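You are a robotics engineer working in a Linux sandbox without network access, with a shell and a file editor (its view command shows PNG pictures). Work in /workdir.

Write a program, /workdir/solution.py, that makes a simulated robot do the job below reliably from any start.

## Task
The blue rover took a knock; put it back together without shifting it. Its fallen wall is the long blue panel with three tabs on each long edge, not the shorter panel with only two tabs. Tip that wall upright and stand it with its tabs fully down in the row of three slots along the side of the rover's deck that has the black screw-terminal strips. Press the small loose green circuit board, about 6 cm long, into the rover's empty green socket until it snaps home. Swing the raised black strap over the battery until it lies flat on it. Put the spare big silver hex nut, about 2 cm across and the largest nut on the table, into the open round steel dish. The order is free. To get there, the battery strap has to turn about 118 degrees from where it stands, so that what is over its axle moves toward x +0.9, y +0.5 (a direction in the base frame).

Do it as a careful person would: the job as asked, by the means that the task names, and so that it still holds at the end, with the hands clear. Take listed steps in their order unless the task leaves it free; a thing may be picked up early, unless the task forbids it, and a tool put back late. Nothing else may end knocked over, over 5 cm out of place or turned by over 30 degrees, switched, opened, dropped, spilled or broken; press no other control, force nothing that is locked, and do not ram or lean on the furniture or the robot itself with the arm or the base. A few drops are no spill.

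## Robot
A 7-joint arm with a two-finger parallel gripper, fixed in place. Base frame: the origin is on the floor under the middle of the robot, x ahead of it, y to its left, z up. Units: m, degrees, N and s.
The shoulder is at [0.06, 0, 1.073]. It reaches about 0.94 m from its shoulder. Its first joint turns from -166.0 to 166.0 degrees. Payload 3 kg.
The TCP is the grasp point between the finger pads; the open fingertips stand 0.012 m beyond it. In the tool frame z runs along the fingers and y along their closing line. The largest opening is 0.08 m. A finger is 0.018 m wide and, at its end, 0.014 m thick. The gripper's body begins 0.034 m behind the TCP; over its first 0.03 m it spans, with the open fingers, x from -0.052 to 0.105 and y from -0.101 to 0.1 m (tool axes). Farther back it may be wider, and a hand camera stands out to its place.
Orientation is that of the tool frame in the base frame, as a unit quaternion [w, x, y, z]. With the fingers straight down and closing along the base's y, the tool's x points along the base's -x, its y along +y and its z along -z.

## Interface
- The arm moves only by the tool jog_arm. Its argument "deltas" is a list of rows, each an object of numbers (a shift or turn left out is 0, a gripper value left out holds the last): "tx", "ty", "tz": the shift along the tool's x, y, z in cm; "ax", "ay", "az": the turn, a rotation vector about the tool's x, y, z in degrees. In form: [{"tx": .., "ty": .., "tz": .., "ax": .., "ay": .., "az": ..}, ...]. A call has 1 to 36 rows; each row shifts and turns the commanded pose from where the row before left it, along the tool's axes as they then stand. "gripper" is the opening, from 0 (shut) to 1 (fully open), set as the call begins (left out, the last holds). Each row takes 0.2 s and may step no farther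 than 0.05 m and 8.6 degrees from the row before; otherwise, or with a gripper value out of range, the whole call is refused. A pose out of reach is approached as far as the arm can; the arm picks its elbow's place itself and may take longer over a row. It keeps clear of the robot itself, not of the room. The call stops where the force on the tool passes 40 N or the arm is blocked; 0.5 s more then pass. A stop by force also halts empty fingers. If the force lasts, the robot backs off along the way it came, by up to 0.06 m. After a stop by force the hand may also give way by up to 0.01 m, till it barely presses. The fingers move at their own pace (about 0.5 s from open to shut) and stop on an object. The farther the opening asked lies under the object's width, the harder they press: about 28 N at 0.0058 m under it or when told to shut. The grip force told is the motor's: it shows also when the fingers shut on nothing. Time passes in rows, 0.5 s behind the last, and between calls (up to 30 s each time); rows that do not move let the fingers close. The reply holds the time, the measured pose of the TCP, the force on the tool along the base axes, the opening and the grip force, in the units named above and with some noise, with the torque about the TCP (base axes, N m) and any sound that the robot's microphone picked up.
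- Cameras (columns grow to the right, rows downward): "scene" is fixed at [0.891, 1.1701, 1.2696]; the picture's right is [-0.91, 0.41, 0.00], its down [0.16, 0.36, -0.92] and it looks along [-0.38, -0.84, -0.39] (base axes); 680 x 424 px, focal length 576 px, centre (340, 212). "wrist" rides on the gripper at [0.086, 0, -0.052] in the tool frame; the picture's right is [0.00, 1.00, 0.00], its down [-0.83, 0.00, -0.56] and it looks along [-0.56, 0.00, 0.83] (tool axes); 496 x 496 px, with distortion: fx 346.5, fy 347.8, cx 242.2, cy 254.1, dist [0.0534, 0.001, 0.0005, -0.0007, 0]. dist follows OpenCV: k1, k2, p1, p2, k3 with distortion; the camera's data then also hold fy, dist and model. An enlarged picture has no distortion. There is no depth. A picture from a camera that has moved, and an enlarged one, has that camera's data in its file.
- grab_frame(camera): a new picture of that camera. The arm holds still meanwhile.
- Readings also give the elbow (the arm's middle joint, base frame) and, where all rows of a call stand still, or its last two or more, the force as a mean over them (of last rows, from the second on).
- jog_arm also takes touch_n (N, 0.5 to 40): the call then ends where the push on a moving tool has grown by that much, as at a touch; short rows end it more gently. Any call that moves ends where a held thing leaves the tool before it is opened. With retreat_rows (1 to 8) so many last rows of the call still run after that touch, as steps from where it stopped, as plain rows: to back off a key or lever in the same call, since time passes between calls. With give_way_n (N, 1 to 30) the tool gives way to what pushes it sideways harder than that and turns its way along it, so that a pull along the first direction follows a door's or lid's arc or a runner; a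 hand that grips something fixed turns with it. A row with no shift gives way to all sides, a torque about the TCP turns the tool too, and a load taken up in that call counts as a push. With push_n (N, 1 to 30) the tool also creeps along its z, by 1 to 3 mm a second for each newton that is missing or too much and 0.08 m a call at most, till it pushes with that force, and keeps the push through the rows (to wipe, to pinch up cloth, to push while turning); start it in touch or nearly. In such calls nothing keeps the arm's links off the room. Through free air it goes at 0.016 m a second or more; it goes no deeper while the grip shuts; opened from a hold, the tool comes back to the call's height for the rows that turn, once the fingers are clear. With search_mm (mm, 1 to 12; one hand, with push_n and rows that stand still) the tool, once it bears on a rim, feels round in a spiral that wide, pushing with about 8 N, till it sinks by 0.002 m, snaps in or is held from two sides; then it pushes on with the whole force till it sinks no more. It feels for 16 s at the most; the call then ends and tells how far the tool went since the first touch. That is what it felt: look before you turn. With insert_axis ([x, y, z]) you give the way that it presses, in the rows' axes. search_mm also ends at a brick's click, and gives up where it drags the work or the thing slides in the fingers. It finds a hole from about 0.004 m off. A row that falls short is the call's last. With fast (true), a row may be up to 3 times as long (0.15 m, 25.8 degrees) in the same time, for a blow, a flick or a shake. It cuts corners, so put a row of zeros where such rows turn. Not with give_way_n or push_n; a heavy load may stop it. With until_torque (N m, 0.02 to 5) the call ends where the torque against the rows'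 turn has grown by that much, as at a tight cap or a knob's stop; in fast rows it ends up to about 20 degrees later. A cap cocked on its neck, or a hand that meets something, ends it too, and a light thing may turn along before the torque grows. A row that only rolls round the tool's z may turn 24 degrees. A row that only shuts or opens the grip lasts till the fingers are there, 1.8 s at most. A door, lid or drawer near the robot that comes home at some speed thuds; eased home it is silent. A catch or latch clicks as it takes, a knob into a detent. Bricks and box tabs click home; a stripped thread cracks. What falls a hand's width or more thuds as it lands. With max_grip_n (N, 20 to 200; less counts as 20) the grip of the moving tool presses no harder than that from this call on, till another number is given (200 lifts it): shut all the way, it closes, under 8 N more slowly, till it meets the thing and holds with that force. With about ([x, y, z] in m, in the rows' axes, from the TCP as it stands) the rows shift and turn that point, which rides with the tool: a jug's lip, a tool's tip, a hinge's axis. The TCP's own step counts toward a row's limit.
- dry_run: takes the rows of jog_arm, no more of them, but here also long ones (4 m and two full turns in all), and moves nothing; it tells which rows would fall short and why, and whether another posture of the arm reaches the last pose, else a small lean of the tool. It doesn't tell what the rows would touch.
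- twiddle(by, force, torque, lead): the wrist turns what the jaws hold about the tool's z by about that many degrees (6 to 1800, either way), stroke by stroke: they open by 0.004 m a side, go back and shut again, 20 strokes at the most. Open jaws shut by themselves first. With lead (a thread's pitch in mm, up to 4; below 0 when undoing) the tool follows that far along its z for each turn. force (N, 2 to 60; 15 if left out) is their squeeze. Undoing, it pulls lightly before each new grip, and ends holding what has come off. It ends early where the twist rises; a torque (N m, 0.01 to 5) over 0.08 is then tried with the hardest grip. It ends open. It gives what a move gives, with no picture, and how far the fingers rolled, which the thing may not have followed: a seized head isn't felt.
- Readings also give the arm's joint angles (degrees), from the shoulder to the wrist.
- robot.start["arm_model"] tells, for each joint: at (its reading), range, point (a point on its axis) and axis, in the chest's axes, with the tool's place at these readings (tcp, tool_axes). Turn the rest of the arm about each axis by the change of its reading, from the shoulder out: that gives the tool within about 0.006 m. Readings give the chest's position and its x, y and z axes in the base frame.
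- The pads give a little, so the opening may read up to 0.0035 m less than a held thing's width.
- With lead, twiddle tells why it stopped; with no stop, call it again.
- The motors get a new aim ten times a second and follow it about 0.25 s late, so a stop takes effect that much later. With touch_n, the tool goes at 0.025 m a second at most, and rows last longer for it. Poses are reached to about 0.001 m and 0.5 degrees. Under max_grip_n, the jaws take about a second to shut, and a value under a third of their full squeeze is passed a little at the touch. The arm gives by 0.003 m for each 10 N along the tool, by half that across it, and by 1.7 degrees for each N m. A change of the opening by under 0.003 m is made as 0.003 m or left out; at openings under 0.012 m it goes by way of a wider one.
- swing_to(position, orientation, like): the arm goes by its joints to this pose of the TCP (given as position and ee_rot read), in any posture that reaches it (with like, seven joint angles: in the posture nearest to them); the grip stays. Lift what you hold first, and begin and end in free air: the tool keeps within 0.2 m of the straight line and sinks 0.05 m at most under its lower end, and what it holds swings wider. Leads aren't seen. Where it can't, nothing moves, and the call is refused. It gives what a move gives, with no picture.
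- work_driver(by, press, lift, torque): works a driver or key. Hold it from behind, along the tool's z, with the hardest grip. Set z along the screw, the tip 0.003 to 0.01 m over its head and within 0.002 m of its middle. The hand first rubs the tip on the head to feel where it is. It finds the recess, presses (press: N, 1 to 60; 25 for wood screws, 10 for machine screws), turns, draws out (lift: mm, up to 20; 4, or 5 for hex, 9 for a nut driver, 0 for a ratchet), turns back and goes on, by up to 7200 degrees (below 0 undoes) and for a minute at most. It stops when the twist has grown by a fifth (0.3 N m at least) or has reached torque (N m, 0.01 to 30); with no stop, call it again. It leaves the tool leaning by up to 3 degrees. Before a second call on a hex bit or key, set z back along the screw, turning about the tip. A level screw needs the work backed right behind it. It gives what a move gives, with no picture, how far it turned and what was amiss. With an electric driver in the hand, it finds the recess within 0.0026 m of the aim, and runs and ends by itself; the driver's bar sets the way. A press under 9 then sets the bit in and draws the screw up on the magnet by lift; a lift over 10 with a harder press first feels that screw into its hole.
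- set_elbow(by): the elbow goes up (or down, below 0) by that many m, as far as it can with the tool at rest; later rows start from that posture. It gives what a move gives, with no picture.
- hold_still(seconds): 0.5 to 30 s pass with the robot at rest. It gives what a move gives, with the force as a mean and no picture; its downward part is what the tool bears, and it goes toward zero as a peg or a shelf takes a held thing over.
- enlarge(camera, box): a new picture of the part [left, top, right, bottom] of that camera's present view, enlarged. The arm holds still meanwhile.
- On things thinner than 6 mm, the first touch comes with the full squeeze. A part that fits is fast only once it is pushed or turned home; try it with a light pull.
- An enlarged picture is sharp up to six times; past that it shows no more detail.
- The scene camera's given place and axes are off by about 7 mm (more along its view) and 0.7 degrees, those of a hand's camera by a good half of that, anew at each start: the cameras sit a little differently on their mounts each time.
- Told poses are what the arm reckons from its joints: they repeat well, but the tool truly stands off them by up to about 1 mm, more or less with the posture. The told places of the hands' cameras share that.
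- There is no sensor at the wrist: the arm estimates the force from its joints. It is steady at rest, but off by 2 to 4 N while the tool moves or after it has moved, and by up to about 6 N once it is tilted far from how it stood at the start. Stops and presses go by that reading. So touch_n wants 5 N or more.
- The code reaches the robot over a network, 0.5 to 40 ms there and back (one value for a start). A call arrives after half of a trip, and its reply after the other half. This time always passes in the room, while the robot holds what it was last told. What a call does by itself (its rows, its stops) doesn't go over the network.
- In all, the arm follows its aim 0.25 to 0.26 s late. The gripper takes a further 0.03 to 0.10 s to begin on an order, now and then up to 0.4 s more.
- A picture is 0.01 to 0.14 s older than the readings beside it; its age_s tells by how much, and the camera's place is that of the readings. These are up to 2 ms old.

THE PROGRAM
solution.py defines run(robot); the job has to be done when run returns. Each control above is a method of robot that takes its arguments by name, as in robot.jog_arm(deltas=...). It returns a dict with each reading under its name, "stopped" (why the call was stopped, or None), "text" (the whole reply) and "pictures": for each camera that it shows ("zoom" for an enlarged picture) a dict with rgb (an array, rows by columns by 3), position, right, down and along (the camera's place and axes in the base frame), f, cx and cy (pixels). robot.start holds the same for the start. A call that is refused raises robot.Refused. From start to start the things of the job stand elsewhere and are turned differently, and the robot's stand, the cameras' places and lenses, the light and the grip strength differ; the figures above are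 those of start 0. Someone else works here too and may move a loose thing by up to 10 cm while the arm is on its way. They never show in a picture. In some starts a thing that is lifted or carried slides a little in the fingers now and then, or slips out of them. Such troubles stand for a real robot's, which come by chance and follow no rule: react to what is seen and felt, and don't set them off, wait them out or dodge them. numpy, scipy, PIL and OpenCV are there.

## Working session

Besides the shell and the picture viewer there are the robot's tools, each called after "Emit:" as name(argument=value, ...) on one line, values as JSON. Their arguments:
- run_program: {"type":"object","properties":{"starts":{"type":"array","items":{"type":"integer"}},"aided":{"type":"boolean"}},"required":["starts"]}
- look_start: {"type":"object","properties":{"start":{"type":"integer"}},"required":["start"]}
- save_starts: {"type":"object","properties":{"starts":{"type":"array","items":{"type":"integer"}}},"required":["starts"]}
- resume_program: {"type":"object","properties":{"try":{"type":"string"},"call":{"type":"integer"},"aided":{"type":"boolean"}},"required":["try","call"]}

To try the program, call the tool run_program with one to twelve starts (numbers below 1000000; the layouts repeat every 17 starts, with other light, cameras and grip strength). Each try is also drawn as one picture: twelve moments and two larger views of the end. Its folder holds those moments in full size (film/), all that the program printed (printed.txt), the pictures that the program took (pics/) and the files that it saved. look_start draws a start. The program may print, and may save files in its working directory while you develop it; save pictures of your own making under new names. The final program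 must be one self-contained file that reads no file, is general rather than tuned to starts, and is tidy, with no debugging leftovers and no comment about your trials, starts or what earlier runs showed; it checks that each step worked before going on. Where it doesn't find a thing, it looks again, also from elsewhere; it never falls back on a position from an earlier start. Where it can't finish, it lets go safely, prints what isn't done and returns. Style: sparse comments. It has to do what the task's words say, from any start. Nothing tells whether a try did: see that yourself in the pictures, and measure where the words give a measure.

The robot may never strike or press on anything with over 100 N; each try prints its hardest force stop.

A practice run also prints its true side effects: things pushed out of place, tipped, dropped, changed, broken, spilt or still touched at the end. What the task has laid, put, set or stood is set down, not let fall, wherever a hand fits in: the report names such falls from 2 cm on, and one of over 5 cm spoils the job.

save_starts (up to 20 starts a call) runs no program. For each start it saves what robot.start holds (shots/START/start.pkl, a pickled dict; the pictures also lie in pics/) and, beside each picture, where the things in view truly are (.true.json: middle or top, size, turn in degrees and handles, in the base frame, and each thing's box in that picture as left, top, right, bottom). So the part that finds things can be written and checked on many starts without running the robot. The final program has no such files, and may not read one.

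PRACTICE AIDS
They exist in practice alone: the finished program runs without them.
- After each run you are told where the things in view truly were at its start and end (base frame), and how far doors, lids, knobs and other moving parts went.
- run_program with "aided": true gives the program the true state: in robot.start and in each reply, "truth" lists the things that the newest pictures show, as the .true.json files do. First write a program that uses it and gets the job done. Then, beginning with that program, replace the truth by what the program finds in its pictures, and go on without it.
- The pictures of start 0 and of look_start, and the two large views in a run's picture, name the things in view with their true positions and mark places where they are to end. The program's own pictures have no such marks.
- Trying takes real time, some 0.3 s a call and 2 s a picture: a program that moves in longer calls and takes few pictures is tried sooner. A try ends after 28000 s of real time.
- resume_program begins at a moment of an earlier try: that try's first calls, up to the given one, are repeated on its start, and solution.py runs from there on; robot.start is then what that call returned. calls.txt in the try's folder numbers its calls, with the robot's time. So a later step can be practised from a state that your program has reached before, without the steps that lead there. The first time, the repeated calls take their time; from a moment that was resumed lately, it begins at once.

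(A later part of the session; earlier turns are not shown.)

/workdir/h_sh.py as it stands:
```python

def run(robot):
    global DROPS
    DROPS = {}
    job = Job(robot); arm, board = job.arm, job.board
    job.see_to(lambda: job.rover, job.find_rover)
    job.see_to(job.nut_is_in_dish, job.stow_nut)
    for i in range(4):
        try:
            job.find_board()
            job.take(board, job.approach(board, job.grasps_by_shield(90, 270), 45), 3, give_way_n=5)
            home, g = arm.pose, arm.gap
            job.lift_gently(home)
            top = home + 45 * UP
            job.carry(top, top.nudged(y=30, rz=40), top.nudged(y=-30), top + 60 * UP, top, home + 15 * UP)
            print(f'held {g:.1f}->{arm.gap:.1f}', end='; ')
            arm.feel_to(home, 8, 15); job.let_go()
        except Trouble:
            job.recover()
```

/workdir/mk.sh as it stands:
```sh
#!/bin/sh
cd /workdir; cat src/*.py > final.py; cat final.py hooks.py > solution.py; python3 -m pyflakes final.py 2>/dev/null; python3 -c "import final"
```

Emit:
run_program(starts=[3,9,12], aided=true)

```text
start 3: the program ran to its end; ended at 120 s after 124 calls; force stops 0; side effects: none; picture: runs/050_start3/film.png
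truly, at the start (base frame, m): slotted wall panel middle [0.269, 0.447, 0.746], turned -60.0 degrees; far deck slots top [0.508, 0.211, 0.812], turned 120.0 degrees; rover chassis middle [0.574, 0.358, 0.805], turned 120.0 degrees; battery strap middle [0.61, 0.198, 0.88], turned to 120.0 degrees (shut -3.0, open 170.0); nut middle [0.403, 0.544, 0.744], turned 135.0 degrees; steel parts dish middle [0.359, 0.651, 0.752], turned -41.0 degrees; work lamp switch middle [0.113, 0.515, 0.774], slid to 0.008 (shut 0.0, open 0.008); alcohol pad tin middle [0.184, 0.651, 0.749], turned 135.0 degrees; work lamp cord middle [0.077, 0.63, 0.754]; work lamp plug middle [-0.002, 0.641, 0.782], turned 135.0 degrees; brass wool middle [0.17, 0.735, 0.76], slid to -0.0 (shut 0.0, open 0.011); brass wool pot middle [0.17, 0.735, 0.752], turned 135.0 degrees; nail brush middle [0.297, 0.735, 0.757], turned -155.0 degrees; soldering station plug middle [-0.076, 0.716, 0.782], turned 135.0 degrees; controller module middle [0.446, 0.474, 0.742], turned 135.0 degrees; wire offcut middle [0.379, 0.716, 0.741], turned -116.0 degrees
truly, at the end (base frame, m): slotted wall panel middle [0.269, 0.447, 0.746], turned -60.0 degrees; rover chassis middle [0.574, 0.358, 0.805], turned 120.0 degrees; battery strap middle [0.61, 0.198, 0.88], turned to 120.0 degrees (shut -3.0, open 170.0); nut middle [0.359, 0.649, 0.751], turned 135.0 degrees; steel parts dish middle [0.359, 0.651, 0.752], turned -41.0 degrees; caster nut middle [0.553, 0.326, 0.827], turned 120.0 degrees; rover battery middle [0.636, 0.236, 0.839], turned 120.0 degrees; timber stand middle [0.63, 0.251, 0.776], turned 120.0 degrees; controller module middle [0.446, 0.474, 0.742], turned 135.0 degrees; mandrel card middle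 [0.713, 0.511, 0.742], turned 136.0 degrees; cutting bit card middle [0.735, 0.468, 0.743], turned 136.0 degrees; drive wheel middle [0.764, 0.259, 0.778], turned to 0.0 degrees (shut 0.0, open 360.0); zip bag middle [0.777, 0.419, 0.742], its own corners [[0.822, 0.436, 0.74], [0.789, 0.465, 0.74], [0.732, 0.402, 0.74], [0.763, 0.374, 0.74]], 100% lying open; cordless glue gun middle [0.719, 0.605, 0.754], turned 96.0 degrees; glue gun trigger middle [0.717, 0.601, 0.755], slid to -0.0 (shut 0.0, open 0.008); glue gun switch middle [0.716, 0.624, 0.773], slid to 0.0 (shut 0.0, open 0.008)
truly, parts that move: battery strap turns from -3 (shut) to 170 (open) degrees: 120 at the start, 120 to 120 on the way, 120 at the end; work lamp switch slides from 0 (shut) to 8 (open) mm: 8 at the start, 8 to 8 on the way, 8 at the end; brass wool slides from 0 (shut) to 11 (open) mm: -0 at the start, -0 to -0 on the way, -0 at the end; drive wheel turns from 0 (shut) to 360 (open) degrees: 0 at the start, 0 to 0 on the way, 0 at the end; drive wheel turns from 0 (shut) to 360 (open) degrees: 0 at the start, 0 to 0 on the way, 0 at the end; drive wheel turns from 0 (shut) to 360 (open) degrees: 0 at the start, 0 to 0 on the way, 0 at the end; test button slides from 0 (shut) to 1 (open) mm: -0 at the start, -0 to -0 on the way, -0 at the end; glue gun switch slides from 0 (shut) to 8 (open) mm: 0 at the start, 0 to 0 on the way, 0 at the end
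T: there is no way to the board [116. 419. 209.]
T: there is no way to the board [118. 148. 147.]
T: there is no way to the board [118. 149. 145.]
T: there is no way to the board [117. 149. 146.]

start 9: the program ran to its end; ended at 122 s after 124 calls; force stops 0; side effects: none; picture: runs/050_start9/film.png
truly, at the start (base frame, m): slotted wall panel middle [0.234, 0.482, 0.746], turned -60.0 degrees; far deck slots top [0.473, 0.246, 0.812], turned 120.0 degrees; rover chassis middle [0.539, 0.393, 0.805], turned 120.0 degrees; battery strap middle [0.575, 0.234, 0.88], turned to 120.0 degrees (shut -3.0, open 170.0); nut middle [0.368, 0.58, 0.744], turned 135.0 degrees; steel parts dish middle [0.317, 0.68, 0.752], turned -137.0 degrees; work lamp switch middle [0.078, 0.55, 0.774], slid to 0.008 (shut 0.0, open 0.008); alcohol pad tin middle [0.148, 0.686, 0.749], turned 135.0 degrees; work lamp cord middle [0.041, 0.665, 0.754]; work lamp plug middle [-0.037, 0.677, 0.782], turned 135.0 degrees; controller module middle [0.41, 0.509, 0.742], turned 135.0 degrees
truly, at the end (base frame, m): slotted wall panel middle [0.234, 0.482, 0.746], turned -60.0 degrees; rover chassis middle [0.539, 0.393, 0.805], turned 120.0 degrees; battery strap middle [0.575, 0.234, 0.88], turned to 120.0 degrees (shut -3.0, open 170.0); nut middle [0.316, 0.681, 0.751], turned 135.0 degrees; steel parts dish middle [0.314, 0.682, 0.752], turned -137.0 degrees; caster nut middle [0.518, 0.361, 0.827], turned 120.0 degrees; rover battery middle [0.6, 0.271, 0.839], turned 120.0 degrees; timber stand middle [0.595, 0.286, 0.776], turned 120.0 degrees; controller module middle [0.41, 0.509, 0.742], turned 135.0 degrees; mandrel card middle [0.678,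 0.547, 0.742], turned 136.0 degrees; cutting bit card middle [0.7, 0.503, 0.743], turned 136.0 degrees; zip bag middle [0.741, 0.455, 0.742], its own corners [[0.786, 0.471, 0.74], [0.754, 0.501, 0.74], [0.697, 0.438, 0.74], [0.728, 0.409, 0.74]], 100% lying open; drive wheel middle [0.729, 0.295, 0.778], turned to 0.0 degrees (shut 0.0, open 360.0); cordless glue gun middle [0.684, 0.64, 0.754], turned 96.0 degrees; glue gun trigger middle [0.681, 0.637, 0.755], slid to -0.0 (shut 0.0, open 0.008); hook-and-loop roll middle [0.733, 0.577, 0.747], turned 135.0 degrees
truly, parts that move: battery strap turns from -3 (shut) to 170 (open) degrees: 120 at the start, 120 to 120 on the way, 120 at the end; work lamp switch slides from 0 (shut) to 8 (open) mm: 8 at the start, 8 to 8 on the way, 8 at the end; drive wheel turns from 0 (shut) to 360 (open) degrees: 0 at the start, 0 to 0 on the way, 0 at the end; drive wheel turns from 0 (shut) to 360 (open) degrees: 0 at the start, 0 to 0 on the way, 0 at the end; drive wheel turns from 0 (shut) to 360 (open) degrees: 0 at the start, 0 to 0 on the way, 0 at the end; test button slides from 0 (shut) to 1 (open) mm: -0 at the start, -0 to -0 on the way, -0 at the end; brass wool slides from 0 (shut) to 11 (open) mm: -0 at the start, -0 to -0 on the way, -0 at the end; glue gun trigger slides from 0 (shut) to 8 (open) mm: -0 at the start, -0 to -0 on the way, -0 at the end
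T: there is no way to the board [109. 420. 214.]
T: there is no way to the board [129. 150. 150.]
T: there is no way to the board [129. 149. 150.]
T: there is no way to the board [128. 148. 150.]

start 12: the program ran to its end; ended at 118 s after 138 calls; force stops 0; side effects: none; picture: runs/050_start12/film.png
truly, at the start (base frame, m): slotted wall panel middle [0.198, 0.447, 0.746], turned -60.0 degrees; far deck slots top [0.438, 0.211, 0.812], turned 120.0 degrees; rover chassis middle [0.504, 0.358, 0.805], turned 120.0 degrees; battery strap middle [0.54, 0.198, 0.88], turned to 120.0 degrees (shut -3.0, open 170.0); nut middle [0.332, 0.544, 0.744], turned 135.0 degrees; steel parts dish middle [0.332, 0.658, 0.752], turned 135.0 degrees; motor nut middle [0.503, 0.17, 0.827], turned 120.0 degrees; rover battery middle [0.565, 0.236, 0.839], turned 120.0 degrees; motor nut middle [0.524, 0.183, 0.827], turned 120.0 degrees; motor nut middle [0.517, 0.143, 0.827], turned 120.0 degrees; motor nut middle [0.54, 0.155, 0.827], turned 120.0 degrees; timber stand middle [0.559, 0.251, 0.776], turned 120.0 degrees; drive wheel middle [0.484, 0.142, 0.778], turned to 0.0 degrees (shut 0.0, open 360.0); motor nut middle [0.637, 0.245, 0.827], turned 120.0 degrees; motor nut middle [0.653, 0.218, 0.827], turned 120.0 degrees; motor nut middle [0.661, 0.258, 0.827], turned 120.0 degrees
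truly, at the end (base frame, m): slotted wall panel middle [0.198, 0.447, 0.746], turned -60.0 degrees; rover chassis middle [0.504, 0.358, 0.805], turned 120.0 degrees; battery strap middle [0.54, 0.198, 0.88], turned to 120.0 degrees (shut -3.0, open 170.0); nut middle [0.332, 0.656, 0.751], turned 136.0 degrees; steel parts dish middle [0.332, 0.658, 0.752], turned 135.0 degrees; caster nut middle [0.482, 0.326, 0.827], turned 120.0 degrees; rover battery middle [0.565, 0.236, 0.839], turned 120.0 degrees; timber stand middle [0.559, 0.251, 0.776], turned 120.0 degrees; controller module middle [0.375, 0.474, 0.742], turned 135.0 degrees; mandrel card middle [0.642, 0.511, 0.742], turned 136.0 degrees; cutting bit card middle [0.664, 0.468, 0.743], turned 136.0 degrees; zip bag middle [0.706, 0.419, 0.742], its own corners [[0.751, 0.436, 0.74], [0.718, 0.465, 0.74], [0.661, 0.402, 0.74], [0.693, 0.374, 0.74]], 100% lying open; drive wheel middle [0.693, 0.259, 0.778], turned to 0.0 degrees (shut 0.0, open 360.0); cordless glue gun middle [0.649, 0.605, 0.754], turned 96.0 degrees; glue gun trigger middle [0.646, 0.601, 0.755], slid to -0.0 (shut 0.0, open 0.008); glue gun switch middle [0.645, 0.624, 0.773], slid to 0.0 (shut 0.0, open 0.008)
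truly, parts that move: battery strap turns from -3 (shut) to 170 (open) degrees: 120 at the start, 120 to 120 on the way, 120 at the end; drive wheel turns from 0 (shut) to 360 (open) degrees: 0 at the start, 0 to 0 on the way, 0 at the end; test button slides from 0 (shut) to 1 (open) mm: -0 at the start, -0 to -0 on the way, -0 at the end; work lamp switch slides from 0 (shut) to 8 (open) mm: 8 at the start, 8 to 8 on the way, 8 at the end; brass wool slides from 0 (shut) to 11 (open) mm: -0 at the start, -0 to -0 on the way, -0 at the end; glue gun switch slides from 0 (shut) to 8 (open) mm: 0 at the start, 0 to 0 on the way, 0 at the end; glue gun trigger slides from 0 (shut) to 8 (open) mm: -0 at the start, -0 to -0 on the way, -0 at the end
T: there is no way to the board [ 46. 291. 211.]
T: there is no way to the board [134. 152. 148.]
T: there is no way to the board [134. 152. 148.]
T: there is no way to the board [134. 152. 149.]
```

```bash
cd /workdir && sed -i 's/^    for i in range(4):/    job.find_board(); job.fetch_board()\n    for i in range(4):/' h_sh.py && ./mk.sh && cat h_drop.py h_sh.py >> solution.py
```

```text
(no output)
```

Emit:
run_program(starts=[3,10,13], aided=true)

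```text
start 3: the program crashed; ended at 96 s after 68 calls; force stops 0; side effects: none; picture: runs/051_start3/film.png
truly, at the start (base frame, m): slotted wall panel middle [0.269, 0.447, 0.746], turned -60.0 degrees; far deck slots top [0.508, 0.211, 0.812], turned 120.0 degrees; rover chassis middle [0.574, 0.358, 0.805], turned 120.0 degrees; battery strap middle [0.61, 0.198, 0.88], turned to 120.0 degrees (shut -3.0, open 170.0); nut middle [0.403, 0.544, 0.744], turned 135.0 degrees; steel parts dish middle [0.359, 0.651, 0.752], turned -41.0 degrees; work lamp switch middle [0.113, 0.515, 0.774], slid to 0.008 (shut 0.0, open 0.008); alcohol pad tin middle [0.184, 0.651, 0.749], turned 135.0 degrees; work lamp cord middle [0.077, 0.63, 0.754]; work lamp plug middle [-0.002, 0.641, 0.782], turned 135.0 degrees; brass wool middle [0.17, 0.735, 0.76], slid to -0.0 (shut 0.0, open 0.011); brass wool pot middle [0.17, 0.735, 0.752], turned 135.0 degrees; nail brush middle [0.297, 0.735, 0.757], turned -155.0 degrees; soldering station plug middle [-0.076, 0.716, 0.782], turned 135.0 degrees; controller module middle [0.446, 0.474, 0.742], turned 135.0 degrees; wire offcut middle [0.379, 0.716, 0.741], turned -116.0 degrees
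truly, at the end (base frame, m): slotted wall panel middle [0.269, 0.447, 0.746], turned -60.0 degrees; rover chassis middle [0.574, 0.358, 0.805], turned 120.0 degrees; battery strap middle [0.61, 0.198, 0.88], turned to 120.0 degrees (shut -3.0, open 170.0); nut middle [0.359, 0.649, 0.751], turned 135.0 degrees; steel parts dish middle [0.359, 0.651, 0.752], turned -41.0 degrees; controller module middle [0.434, 0.491, 0.742], turned -173.0 degrees; wire offcut middle [0.557, 0.715, 0.741], turned 100.0 degrees; nail brush middle [0.297, 0.735, 0.757], turned -155.0 degrees; mandrel card middle [0.713, 0.511, 0.742], turned 136.0 degrees; alcohol pad tin middle [0.184, 0.651, 0.749], turned 135.0 degrees; cordless glue gun middle [0.719, 0.605, 0.754], turned 96.0 degrees; timber stand middle [0.63, 0.251, 0.776], turned 120.0 degrees; glue gun trigger middle [0.717, 0.601, 0.755], slid to -0.0 (shut 0.0, open 0.008); cutting bit card middle [0.735, 0.468, 0.743], turned 136.0 degrees; glue gun switch middle [0.716, 0.624, 0.773], slid to 0.0 (shut 0.0, open 0.008); rover battery middle [0.636, 0.236, 0.839], turned 120.0 degrees
truly, parts that move: battery strap turns from -3 (shut) to 170 (open) degrees: 120 at the start, 120 to 120 on the way, 120 at the end; work lamp switch slides from 0 (shut) to 8 (open) mm: 8 at the start, 8 to 8 on the way, 8 at the end; brass wool slides from 0 (shut) to 11 (open) mm: -0 at the start, -0 to -0 on the way, -0 at the end; drive wheel turns from 0 (shut) to 360 (open) degrees: 0 at the start, 0 to 0 on the way, 0 at the end; drive wheel turns from 0 (shut) to 360 (open) degrees: 0 at the start, 0 to 0 on the way, 0 at the end; drive wheel turns from 0 (shut) to 360 (open) degrees: 0 at the start, 0 to 0 on the way, 0 at the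 end; test button slides from 0 (shut) to 1 (open) mm: -0 at the start, -0 to -0 on the way, -0 at the end; glue gun trigger slides from 0 (shut) to 8 (open) mm: -0 at the start, -0 to -0 on the way, -0 at the end
fetch [ 78 258 -84] yaw-75 tilt0 m0 Traceback (most recent call last):
  File "<frozen runpy>", line 203, in _run_module_as_main
  File "<frozen runpy>", line 88, in _run_code
  File "solution.py", line 1472, in run
    job.find_board(); job.fetch_board()
                      ~~~~~~~~~~~~~~~^^
  File "solution.py", line 1461, in _w
    print(n[:-6], w.p.round().astype(int), f'yaw{w.yaw:.0f} tilt{np.degrees(np.arccos(min(1, w.R[2, 2]))):.0f} m{self.board.misses}', end=' '); return f(self, *a)
                                                                                                                                                       ~^^^^^^^^^^
  File "solution.py", line 1329, in wrapped
    try: r = f(self, *a, **k)
             ~^^^^^^^^^^^^^^^
  File "solution.py", line 1027, in fetch_board
    self.carry(*route(arm.aim, place + 15 * UP, self.floor(board.pose(BOARD.points)).max() + hang + 18))
    ~~~~~~~~~~^^^^^^^^^^^^^^^^^^^^^^^^^^^^^^^^^^^^^^^^^^^^^^^^^^^^^^^^^^^^^^^^^^^^^^^^^^^^^^^^^^^^^^^^^^
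  File "solution.py", line 1424, in _carry2
    return _carry(self, *way)
  File "solution.py", line 892, in carry
    self.arm.move(*way, step=14)
    ~~~~~~~~~~~~~^^^^^^^^^^^^^^^
  File "solution.py", line 609, in move
    raise Trouble(f'a move ended early ({self.stopped})')
<run_path>.Trouble: a move ended early (stopped in row 11: the held thing left the tool; the commanded pose is now the measured one)

start 10: the program ran to its end; ended at 289 s after 189 calls; force stops 0; side effects: none; picture: runs/051_start10/film.png
truly, at the start (base frame, m): slotted wall panel middle [0.234, 0.482, 0.746], turned -60.0 degrees; far deck slots top [0.473, 0.246, 0.812], turned 120.0 degrees; rover chassis middle [0.539, 0.393, 0.805], turned 120.0 degrees; battery strap middle [0.575, 0.234, 0.88], turned to 120.0 degrees (shut -3.0, open 170.0); nut middle [0.368, 0.58, 0.744], turned 135.0 degrees; steel parts dish middle [0.302, 0.681, 0.752], turned 46.0 degrees; work lamp switch middle [0.078, 0.55, 0.774], slid to 0.008 (shut 0.0, open 0.008); work lamp plug middle [-0.037, 0.677, 0.782], turned 135.0 degrees; work lamp cord middle [0.041, 0.665, 0.754]; alcohol pad tin middle [0.148, 0.686, 0.749], turned 135.0 degrees
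truly, at the end (base frame, m): slotted wall panel middle [0.234, 0.482, 0.746], turned -60.0 degrees; rover chassis middle [0.539, 0.393, 0.805], turned 120.0 degrees; battery strap middle [0.575, 0.234, 0.88], turned to 120.0 degrees (shut -3.0, open 170.0); nut middle [0.302, 0.681, 0.751], turned 135.0 degrees; steel parts dish middle [0.303, 0.681, 0.752], turned 46.0 degrees; controller module middle [0.393, 0.532, 0.742], turned -151.0 degrees; nail brush middle [0.262, 0.771, 0.757], turned -155.0 degrees; mandrel card middle [0.678, 0.547, 0.742], turned 136.0 degrees; alcohol pad tin middle [0.148, 0.686, 0.749], turned 135.0 degrees; timber stand middle [0.595, 0.286, 0.776], turned 120.0 degrees; cordless glue gun middle [0.684, 0.64, 0.754], turned 96.0 degrees; glue gun trigger middle [0.681, 0.637, 0.755], slid to -0.0 (shut 0.0, open 0.008); glue gun switch middle [0.681, 0.66, 0.773], slid to 0.0 (shut 0.0, open 0.008); cutting bit card middle [0.7, 0.503, 0.743], turned 136.0 degrees; rover battery middle [0.6, 0.271, 0.839], turned 120.0 degrees; sensor mount plate middle [0.541, 0.838, 0.746], turned 129.0 degrees
truly, parts that move: battery strap turns from -3 (shut) to 170 (open) degrees: 120 at the start, 120 to 120 on the way, 120 at the end; work lamp switch slides from 0 (shut) to 8 (open) mm: 8 at the start, 8 to 8 on the way, 8 at the end; drive wheel turns from 0 (shut) to 360 (open) degrees: 0 at the start, 0 to 0 on the way, 0 at the end; drive wheel turns from 0 (shut) to 360 (open) degrees: 0 at the start, 0 to 0 on the way, 0 at the end; test button slides from 0 (shut) to 1 (open) mm: -0 at the start, -0 to -0 on the way, -0 at the end; brass wool slides from 0 (shut) to 11 (open) mm: -0 at the start, -0 to -0 on the way, -0 at the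 end; glue gun switch slides from 0 (shut) to 8 (open) mm: 0 at the start, 0 to 0 on the way, 0 at the end; glue gun trigger slides from 0 (shut) to 8 (open) mm: -0 at the start, -0 to -0 on the way, -0 at the end
fetch [ 77 258 -84] yaw-75 tilt0 m0 held 8.8->8.8; held 8.8->8.8; held 8.8->8.8; held 8.8->8.8;

start 13: the program ran to its end; ended at 289 s after 196 calls; force stops 0; side effects: none; picture: runs/051_start13/film.png
truly, at the start (base frame, m): slotted wall panel middle [0.269, 0.518, 0.746], turned -60.0 degrees; far deck slots top [0.508, 0.282, 0.812], turned 120.0 degrees; rover chassis middle [0.574, 0.429, 0.805], turned 120.0 degrees; battery strap middle [0.61, 0.269, 0.88], turned to 120.0 degrees (shut -3.0, open 170.0); nut middle [0.403, 0.615, 0.744], turned 135.0 degrees; steel parts dish middle [0.403, 0.728, 0.752], turned 135.0 degrees; controller module middle [0.446, 0.544, 0.742], turned 135.0 degrees; work lamp switch middle [0.113, 0.585, 0.774], slid to 0.008 (shut 0.0, open 0.008); rover battery middle [0.636, 0.307, 0.839], turned 120.0 degrees; motor nut middle [0.595, 0.254, 0.827], turned 120.0 degrees; motor nut middle [0.587, 0.214, 0.827], turned 120.0 degrees; timber stand middle [0.63, 0.321, 0.776], turned 120.0 degrees; motor nut middle [0.611, 0.226, 0.827], turned 120.0 degrees; drive wheel middle [0.555, 0.212, 0.778], turned to 0.0 degrees (shut 0.0, open 360.0); alcohol pad tin middle [0.184, 0.721, 0.749], turned 135.0 degrees
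truly, at the end (base frame, m): slotted wall panel middle [0.269, 0.518, 0.746], turned -60.0 degrees; rover chassis middle [0.574, 0.429, 0.805], turned 120.0 degrees; battery strap middle [0.61, 0.269, 0.88], turned to 120.0 degrees (shut -3.0, open 170.0); nut middle [0.402, 0.729, 0.751], turned 125.0 degrees; steel parts dish middle [0.403, 0.728, 0.752], turned 135.0 degrees; controller module middle [0.431, 0.572, 0.742], turned -150.0 degrees; nail brush middle [0.297, 0.806, 0.757], turned -155.0 degrees; mandrel card middle [0.713, 0.582, 0.742], turned 136.0 degrees; alcohol pad tin middle [0.184, 0.721, 0.749], turned 135.0 degrees; cordless glue gun middle [0.719, 0.675, 0.754], turned 96.0 degrees; timber stand middle [0.63, 0.321, 0.776], turned 120.0 degrees; glue gun trigger middle [0.717, 0.672, 0.755], slid to -0.0 (shut 0.0, open 0.008); work lamp switch middle [0.113, 0.585, 0.774], slid to 0.008 (shut 0.0, open 0.008); cutting bit card middle [0.735, 0.538, 0.743], turned 136.0 degrees; rover battery middle [0.636, 0.307, 0.839], turned 120.0 degrees; hook-and-loop roll middle [0.768, 0.613, 0.747], turned 135.0 degrees
truly, parts that move: battery strap turns from -3 (shut) to 170 (open) degrees: 120 at the start, 120 to 120 on the way, 120 at the end; work lamp switch slides from 0 (shut) to 8 (open) mm: 8 at the start, 8 to 8 on the way, 8 at the end; drive wheel turns from 0 (shut) to 360 (open) degrees: 0 at the start, 0 to 0 on the way, 0 at the end; test button slides from 0 (shut) to 1 (open) mm: -0 at the start, -0 to -0 on the way, -0 at the end; glue gun trigger slides from 0 (shut) to 8 (open) mm: -0 at the start, -0 to -0 on the way, -0 at the end; brass wool slides from 0 (shut) to 11 (open) mm: -0 at the start, -0 to -0 on the way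, -0 at the end
fetch [ 78 259 -84] yaw-75 tilt0 m0 held 8.4->8.4; held 8.4->8.4; held 8.4->8.4; held 8.4->8.4;
```

```bash
cd /workdir && ./mk.sh && cp final.py solution.py && wc -l solution.py && awk 'length>120' solution.py | wc -l && grep -n -i -E "debug|truth|imwrite|open\(|pickle|hook" solution.py; diff old/final_v7.py solution.py
```

```text
1305 solution.py
0
1012a1013,1016
>     def grasps_by_shield(self, *turns):
>         """The shield stands proud of the board, so these need no room beside it."""
>         return [Grasp(self.board.pose @ hand(SHIELD + FINGERTIP * UP, turn), SHIELD_WIDTH, 16) for turn in turns]
> 
1014c1018
<         """Takes it wherever the fingers fit beside it, however it leans, and lays it in its yard."""
---
>         """Takes it wherever the fingers fit, however it leans, and lays it in its yard."""
1017c1021,1022
<         grasp = self.approach(board, self.grasps_across_board((4, BOARD_WIDTH), xs), 45)
---
>         grasps = self.grasps_by_shield(90, 270) if board.pose.R[2, 2] > 0.85 else []
>         grasp = self.approach(board, grasps + self.grasps_across_board((4, BOARD_WIDTH), xs), 45)
1057c1062
<         """On the socket it is taken by its shield, which needs no room beside it."""
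---
>         """Takes it from the bench, or from where it lies askew on the socket, and lays it on its seat."""
1063,1064c1068
<             tools = [board.pose @ hand(SHIELD + FINGERTIP * UP, turn) for turn in (0, 180)]
<             grasp = self.approach(board, [Grasp(tool, SHIELD_WIDTH, 16) for tool in tools], 55)
---
>             grasp = self.approach(board, self.grasps_by_shield(0, 180), 55)
```

```bash
cd /workdir && sed -n 1,420p solution.py
```

```text
"""Mends the rover: shuts its strap, stows the spare nut, seats the board and stands the wall.

Lengths are in mm and angles in degrees; only the robot's own calls use other units.
"""
from collections import namedtuple
from contextlib import suppress
from itertools import islice

import cv2
import numpy as np
from scipy.ndimage import gaussian_filter1d, map_coordinates
from scipy.optimize import least_squares
from scipy.spatial.transform import Rotation


class Trouble(Exception):
    """A step did not go as it should."""


# ---------------------------------------------------------------- geometry

UP = np.array([0.0, 0.0, 1.0])


class Pose:
    def __init__(self, position=(0, 0, 0), axes=np.eye(3)):
        self.p, self.R = np.array(position, float), np.array(axes, float)

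    def __call__(self, points):
        return np.asarray(points, float) @ self.R.T + self.p

    def __matmul__(self, other):
        return Pose(self(other.p), self.R @ other.R)

    def __add__(self, shift):
        return Pose(self.p + shift, self.R)

    def inverse(self):
        return Pose(-self.p @ self.R, self.R.T)

    def nudged(self, x=0, y=0, z=0, rx=0, ry=0, rz=0):
        """Shifted along and turned about its own axes."""
        return self @ Pose((x, y, z), Rotation.from_rotvec([rx, ry, rz], degrees=True).as_matrix())

    @property
    def yaw(self):
        return bearing(self.R[:, 0])

    @property
    def tilt(self):
        return np.degrees(np.arccos(min(1, abs(self.R[2, 2]))))

    @property
    def twist(self):
        return Rotation.from_matrix(self.R).as_rotvec(degrees=True)


def pointing(position, along, across):
    """Its y lies across, and its z as near to along as that allows."""
    x = np.cross(across, along)
    x /= np.linalg.norm(x)
    return Pose(position, np.c_[x, across, np.cross(x, across)])


def level(position, yaw):
    return Pose(position).nudged(rz=yaw)


def bearing(vector):
    return np.degrees(np.arctan2(vector[1], vector[0]))


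def wrap(angle):
    return (angle + 180) % 360 - 180


def apart(a, b):
    return np.linalg.norm(np.subtract(a, b)[..., :2], axis=-1)


def cross2(a, b):
    return a[..., 0] * b[..., 1] - a[..., 1] * b[..., 0]


def box(x0, x1, y0, y1):
    return np.array([(x0, y0), (x1, y0), (x1, y1), (x0, y1)], float)


def polygon(radius, sides):
    angles = 2 * np.pi * (np.arange(sides) + 0.5) / sides
    return radius * np.c_[np.cos(angles), np.sin(angles)]


def lattice(*ticks):
    return np.stack(np.meshgrid(*ticks), -1).reshape(-1, len(ticks))


# ---------------------------------------------------------------- shapes of the parts

# An edge is a row of (point, direction, kind); what its kind names lies to the left of its direction.
BLUE, GREEN, LIGHT, LINE, ANY = range(5)


def segment(start, end, kind, step):
    start, end = np.array(start, float), np.array(end, float)
    length = np.linalg.norm(end - start)
    count = max(1, round(length / step))
    points = start + np.outer((np.arange(count) + 0.5) / count, end - start)
    return np.c_[points, np.tile((end - start) / length, (count, 1)), np.full(count, kind)]


def outline(corners, height, kind, step):
    ring = np.c_[corners, np.full(len(corners), height)]
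    return np.vstack([segment(a, b, kind, step) for a, b in zip(ring, np.roll(ring, -1, 0))])


class Prism:
    """A flat part: its outline runs anticlockwise in xy, and z goes from -half to half."""

    def __init__(self, corners, half, kind, step, face=np.zeros((0, 7))):
        self.corners, self.half, self.face = np.array(corners, float), half, face
        self.points = np.vstack([np.c_[self.corners, np.full(len(corners), z)] for z in (-half, half)])
        self.edges = np.vstack([outline(self.corners, z, kind, step) for z in (-half, half)]
                               + [segment((*c, -half), (*c, half), kind, step) for c in self.corners])

    def blocks(self, eye, through):
        rays = through - eye
        slab = np.sort((np.array([-self.half, self.half]) - eye[2]) / (rays[:, 2:] + 1e-9)).clip(0)
        sides, offsets = np.roll(self.corners, -1, 0) - self.corners, self.corners - eye[:2]
        det = cross2(rays[:, None], sides) + 1e-9
        depth, along = cross2(offsets, sides) / det, cross2(offsets, rays[:, None]) / det
        crossed = (along >= 0) & (along < 1) & (depth > slab[:, :1])
        return (crossed.sum(1) % 2 == 1) | (crossed & (depth < slab[:, 1:])).any(1)

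    def __call__(self, eye):
        """The silhouette from the eye, with the marks on the upper face if that shows."""
        edges = self.edges.copy()
        side = np.cross(edges[:, 3:6], edges[:, :3] - eye)
        side *= 0.05 / (np.linalg.norm(side, axis=1, keepdims=True) + 1e-9)
        left, right = self.blocks(eye, edges[:, :3] + side), self.blocks(eye, edges[:, :3] - side)
        edges[right, 3:6] *= -1
        return np.vstack([edges[left != right], self.face[:len(self.face) * int(eye[2] > self.half)]])


# Rover axes: origin on the deck in the middle slot, x into the deck, y along the row of slots.
BENCH_HEIGHT, DECK_HEIGHT, SHEET = 740.0, 85.0, 12.7
DECK_MIDDLE, DECK_SIZE = np.array([128.5, -8.5, 0.0]), (283, 291)
DECK_CORNERS = lattice((-16, 273), (-157, 140), (-15, 0))
SLOTS = np.vstack([segment(start, end, BLUE, 1)
                   for y0, y1 in ((-87.8, -52.6), (-19.8, 19.5), (53.1, 86.4))
                   for start, end in (((5, y0, 0), (-6, y0, 0)), ((-6.8, y0, 0), (-6.8, y1, 0)),
                                      ((-6, y1, 0), (5, y1, 0)))])
DECK_MARKS = np.vstack([
    outline([(8, -127.6), (242.5, -128.3), (243.2, 109.8), (7.2, 111.7)], 0, LINE, 4),
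    outline(box(102.15, 143.2, -51.3, 28.1), 27.4, LIGHT, 2),
    segment((165.9, 10, 22.7), (165.9, 70, 22.7), LIGHT, 1.5),
    segment((192.2, 70, 22.7), (192.2, 10, 22.7), LIGHT, 1.5),
])
SEAT = Pose((179.1, 45.4, 23.7)).nudged(rz=-90)
STRAP_AXLE = np.array([97.0, -63.0, 28.0])


def rover_edges(eye):
    slots = SLOTS.copy()
    wall_shows = (np.cross(slots[:, 3:6], UP) * (eye - slots[:, :3])).sum(1) > 0
    slots[wall_shows, 6] = LIGHT
    return np.vstack([slots, DECK_MARKS])


# Wall axes: x along it, y from the tabs that go into the slots toward its top.
WALL = Prism([
    (-125, -23.3), (-92.5, -23.3), (-92.5, -36.2), (-60.5, -36.2), (-60.5, -23.3), (-25.7, -23.3),
    (-25.7, -36.2), (12, -36.2), (12, -23.3), (46.3, -23.3), (46.3, -36.2), (80, -36.2), (80, -23.3),
    (121.5, -23.3), (121.5, -9.7), (119, -9.7), (119, 14), (130.2, 14), (130.2, 25), (92.8, 25),
    (92.8, 36.5), (62.5, 36.5), (62.5, 25), (24.8, 25), (24.8, 36.5), (-11.8, 36.5), (-11.8, 25),
    (-50.3, 25), (-50.3, 36.5), (-80.3, 36.5), (-80.3, 25), (-117.7, 25), (-117.7, 13.5), (-131, 13.5),
    (-131, -9.5), (-125, -9.5)], SHEET / 2, BLUE, 2)
WALL_FOOT, MIDDLE_TABS = 36.2, ((6.5, 26.5, 36.6), (-6.9, -24.8, 37.7))
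WALL_HOME = Pose((-0.1, -6.8, 23.3), [(0, 0, -1), (-1, 0, 0), (0, 1, 0)])


def wall_top_edges(eye):
    edges = WALL(eye)
    return edges[edges[:, 1] > 20]


# Board axes: x toward its USB socket. The marks are its chip, its shield and that socket.
BOARD = Prism(box(-26.3, 26.3, -10.3, 10.3), 0.8, GREEN, 0.5, np.vstack([
    segment((-18.8, 4.5, 1.5), (-12.9, 4.5, 1.5), GREEN, 0.5),
    segment((-12.9, -4.5, 1.5), (-18.8, -4.5, 1.5), GREEN, 0.5),
    outline(box(-9.4, 0.4, -4.7, 4.5)[::-1], 3.1, GREEN, 1),
    segment((20.9, 3.8, 3.4), (25.5, 3.8, 3.4), GREEN, 0.5),
    segment((25.5, -4.3, 3.4), (20.9, -4.3, 3.4), GREEN, 0.5),
    segment((20.9, -4, 3.4), (20.9, 1, 3.4), GREEN, 0.5),
]))

BOARD_WIDTH, SHIELD, SHIELD_WIDTH = 20.6, np.array([-4.5, 0.0, 0.8]), 9.4

NUT_FLATS, NUT_HEIGHT, NUT_BORE = 16.9, 8.0, 4.3
NUT = Prism(polygon(NUT_FLATS / 3 ** 0.5, 6), NUT_HEIGHT / 2 - 0.7, ANY, 1,
            outline(polygon(NUT_BORE, 20), NUT_HEIGHT / 2, ANY, 1))

DISH_RADIUS, DISH_HEIGHT, DISH_FLOOR = 44.5, 23.0, 7.0
DISH_RINGS = np.vstack([outline(polygon(DISH_RADIUS, 90), DISH_HEIGHT, ANY, 3),
                        outline(polygon(30.5, 30), DISH_FLOOR, ANY, 6)])


def dish_edges(eye):
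    return DISH_RINGS


# ---------------------------------------------------------------- pictures

EDGE_CONTRAST = np.array([0.12, 0.1, 0.12, 0.12, 0.05])


def told_place(picture):
    axes = np.array([picture['right'], picture['down'], picture['along']]).T
    return Pose(1000 * np.array(picture['position']), Rotation.from_matrix(axes).as_matrix())


class View:
    def __init__(self, picture, camera, gap=None):
        self.camera, self.gap = camera, gap
        self.focal = np.array([picture['f'], picture.get('fy', picture['f'])])
        self.centre = np.array([picture['cx'], picture['cy']]) - 0.5
        self.dist = picture.get('dist', [0] * 5)
        self.size = np.array(picture['rgb'].shape[1::-1])
        self.rgb = np.float32(picture['rgb'])

    def project(self, points, camera=None):
        q = (camera or self.camera).inverse()(points)
        x, y = (q[:, :2] / q[:, 2:].clip(1)).T
        k1, k2, p1, p2, k3 = self.dist
        rr = x * x + y * y
        gain = 1 + rr * (k1 + rr * (k2 + rr * k3))
        bent = np.c_[x * gain + 2 * p1 * x * y + p2 * (rr + 2 * x * x),
                     y * gain + 2 * p2 * x * y + p1 * (rr + 2 * y * y)]
        return bent * self.focal + self.centre

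    def shows(self, points):
        """Which points lie in the picture and clear of the fingers."""
        pixels, (x, y, z) = self.project(points), self.camera.inverse()(points).T
        inside = (z > 10) & (pixels > 3).all(1) & (pixels < self.size - 4).all(1)
        if self.gap is not None:
            inside &= (y < 0.265 * z) | (abs(x) < z * (self.gap - 4) / 210)
        return inside

    def sample(self, pixels, blur=0):
        rgb = cv2.GaussianBlur(self.rgb, (0, 0), blur) if blur > 0.5 else self.rgb
        return cv2.remap(rgb, np.float32(pixels), None, cv2.INTER_LINEAR, borderMode=cv2.BORDER_REPLICATE)

    def pixels_per_mm(self, points):
        return self.focal[0] / self.camera.inverse()(points)[..., 2].clip(10)

    def cast(self, pixels, plane):
        """Where the pixels of an enlarged picture meet the plane, in its axes."""
        eye = plane.inverse() @ self.camera
        rays = np.c_[(pixels - self.centre) / self.focal, np.ones(len(pixels))] @ eye.R.T
        return eye.p - rays * eye.p[2] / rays[:, 2:]

    def plan(self, middle, half, cell):
        """The picture laid onto the level plane through middle: (points, colours, what is in view)."""
        ticks = np.arange(-half, half + cell / 2, cell)
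        points, shape = lattice(ticks, ticks, [0]) + middle, (len(ticks), len(ticks))
        blur = 0.4 * cell * self.pixels_per_mm(middle)
        rgb = self.sample(self.project(points).reshape(*shape, 2), blur)
        return points.reshape(*shape, 3), rgb, self.shows(points).reshape(shape)

    def match(self, shape, pose, reach):
        """Seeks each edge of the shape in the picture, up to reach to either side of where it should be."""
        edges = shape(pose.inverse()(self.camera.p))
        edges = edges[self.shows(pose(edges[:, :3]))]
        if not len(edges):
            return np.zeros((0, 9))
        points, kind, rows = edges[:, :3], edges[:, 6].astype(int), np.arange(len(edges))
        pixels, scale = self.project(pose(points)), self.pixels_per_mm(pose(points))
        tangent = self.project(pose(points + 0.1 * edges[:, 3:6])) - pixels
        tangent /= np.linalg.norm(tangent, axis=1, keepdims=True) + 1e-9
        left = tangent[:, ::-1] * [1, -1]
        span = int(np.clip(reach * np.median(scale), 3, 70))
        steps = np.arange(-span - 8, span + 9)
        across = pixels[:, None] + steps[:, None] * left[:, None]
        profile = np.mean([self.sample(across + k * tangent[:, None]) for k in range(-2, 3)], 0)
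        r, g, b = np.moveaxis(profile + [0, 10, 10], 2, 0)
        slope = 3.5 * gaussian_filter1d(np.dstack([-r / b, -r / g, np.log(g + 10)]), 1.2, axis=1, order=1)
        stroke = np.clip(0.7 * np.median(scale), 1, 4)
        ridge = -3 * stroke ** 2 * gaussian_filter1d(r, stroke, order=2) / b.mean(1, keepdims=True)
        answer = np.dstack([slope, ridge, abs(slope[..., 2])])[rows, :, kind] / EDGE_CONTRAST[kind, None]
        best = (answer * np.exp(-(steps / span) ** 2) * (abs(steps) <= span)).argmax(1)
        found = answer[rows, best] > 1
        # Colour ratios tell which edge it is; the plain gradient tells where it lies without bias.
        sharp = np.linalg.norm(gaussian_filter1d(profile, 1, axis=1, order=1), axis=2)
        sharp = np.where(kind[:, None] == LINE, ridge, sharp)
        for _ in range(3):
            best += np.argmax([sharp[rows, best + k] for k in (-1, 0, 1)], 0) - 1
        before, at, after = (sharp[rows, best + k] for k in (-1, 0, 1))
        offset = steps[best] + (0.5 * (before - after) / np.minimum(before - 2 * at + after, -1e-6)).clip(-1, 1)
        return np.c_[points, pixels + offset[:, None] * left, left, scale, found]


def misses(view, marks, pose, camera=None):
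    return ((view.project(pose(marks[:, :3]), camera) - marks[:, 3:5]) * marks[:, 5:7]).sum(1)


def fit(views, shape, pose, slack, reaches, mount_slack=(0,) * 6):
    """Moves the shape onto its edges in the views, each way by about its slack.

    Returns its pose and the correction to the camera's mount, which is also applied to the views."""
    slack, mount = np.r_[slack, mount_slack], Pose()
    basis = np.eye(12)[slack > 0]
    for reach in reaches:
        marks = [view.match(shape, pose, reach) for view in views]
        found, scale = np.vstack(marks)[:, 8], np.vstack(marks)[:, 7]

        def errors(x):
            return np.concatenate([misses(v, m, pose.nudged(*x[:6]), v.camera.nudged(*x[6:]))
                                   for v, m in zip(views, marks)])

        start, noise = errors(np.zeros(12)), np.maximum(0.8, 0.3 * reach * scale)
        jacobian = np.stack([(errors(0.01 * b) - start) / 0.01 for b in basis], 1)
        step = np.zeros(len(basis))
        for spread in (4, 2, 1.5, 1, 1, 1):
            weight = found / noise ** 2 / (1 + ((start + jacobian @ step) / (spread * noise)) ** 2) ** 2
            step = -np.linalg.solve(jacobian.T * weight @ jacobian + np.diag((basis @ slack) ** -2.0),
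                                    jacobian.T * weight @ start)
        step = step @ basis
        pose, mount = pose.nudged(*step[:6]), mount.nudged(*step[6:])
        for view in views:
            view.camera = view.camera.nudged(*step[6:])
    return pose, mount


def agreement(views, shape, pose, within=0.6):
    """The share of the shape's edges in view that the pictures bear out."""
    hits = []
    for view in views:
        marks = view.match(shape, pose, 2 * within)
        hits += list((abs(misses(view, marks, pose)) < np.maximum(1, within * marks[:, 7])) * marks[:, 8])
    return np.mean(hits) if len(hits) > 25 else 0.0


def sliding(pose, shift, turn):
    """The slack of a thing that rests on a level top."""
    upright = abs(pose.R[2]).round()
    return np.r_[shift * (1 - upright), turn * upright]


def best_fit(views, shape, guesses, reaches, within, slack=None):
    poses = [fit(views, shape, guess, slack or sliding(guess, reaches[0], 5), reaches)[0] for guess in guesses]
    return max(((agreement(views, shape, pose, within), pose) for pose in poses),
               key=lambda pair: pair[0], default=(0.0, None))


def hull_in(view, points):
    pixels = view.project(points).clip(-5000, 5000)
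    return pixels[cv2.convexHull(np.float32(pixels), returnPoints=False)[:, 0]]


def fit_to_colour(views, points, kind, guesses, floor, other):
    """Poses over the floor, the best first, in which the points span all of the colour and no more.

    What shows of that colour within the other points belongs to another thing."""
    gaps, rims = [], []
    for view in views:
        mask = np.uint8(tint(view.rgb, kind) > 0.5)
        gaps.append((cv2.distanceTransform(1 - mask, cv2.DIST_L2, 5) - 1.5).clip(0))
        cv2.fillConvexPoly(mask, np.int32(hull_in(view, other)), 0)
        mask = cv2.morphologyEx(mask, cv2.MORPH_OPEN, np.ones((5, 5)))
        rim = np.argwhere(cv2.morphologyEx(mask, cv2.MORPH_GRADIENT, np.ones((2, 2))))[:, ::-1]
        rim = rim[apart(rim, view.centre) < 210]
        rims.append(rim[::len(rim) // 60 + 1])

    def errors(step, guess):
        placed = guess.nudged(*step)(points)
        parts = [3 * (floor - placed[:, 2]).clip(0)]
        for view, gap, rim in zip(views, gaps, rims):
            hull = hull_in(view, placed)
            sides = np.roll(hull, -1, 0) - hull
            parts.append((cross2(rim[:, None] - hull, sides) / (apart(sides, 0) + 1e-9)).max(1).clip(0))
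            parts.append(np.where(view.shows(placed), map_coordinates(gap, view.project(placed).T[::-1], order=1), 4))
        return np.concatenate(parts)

    def refined(pose):
        for tolerance in (20, 2):
            result = least_squares(errors, np.zeros(6), loss='cauchy', f_scale=tolerance, max_nfev=20, args=(pose,))
            pose = pose.nudged(*result.x)
        return result.cost, pose

    for _ in range(3):
        poses = [pose for _, pose in sorted(map(refined, guesses), key=lambda pair: pair[0])]
        guesses = flips(poses[0]) + flips(poses[1])
    return poses


def peaks(score, count, radius, least):
    score = score.copy()
    for _ in range(count):
        row, column = np.unravel_index(score.argmax(), score.shape)
        if score[row, column] < least:
            return
        yield row, column
        cv2.circle(score, (int(column), int(row)), int(radius), -1, -1)


def tint(rgb, kind):
    r, g, b = np.moveaxis(np.log(rgb + 20), -1, 0)
    return ((b - r - 0.15) / 0.4 if kind == BLUE else (g - np.maximum(r, b) - 0.05) / 0.12).clip(0, 1)


def find_patches(view, middle, half, kind, size, least, count=3):
    """Level poses of oblong patches of a colour, the likeliest first."""
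    cell, border = max(size) / 40, max(6, min(size) / 6)
    points, rgb, shown = view.plan(middle, half, cell)
    colour = tint(rgb, kind) * shown
    ticks = np.arange(-34, 35) * cell
    yaws, scores = np.arange(0, 180, 4), []
    for yaw in yaws:
        local = level((0, 0, 0), -yaw)(lattice(ticks, ticks, [0]))[:, :2]
        outside = (abs(local) - np.divide(size, 2)).max(1).reshape(len(ticks), -1)
```

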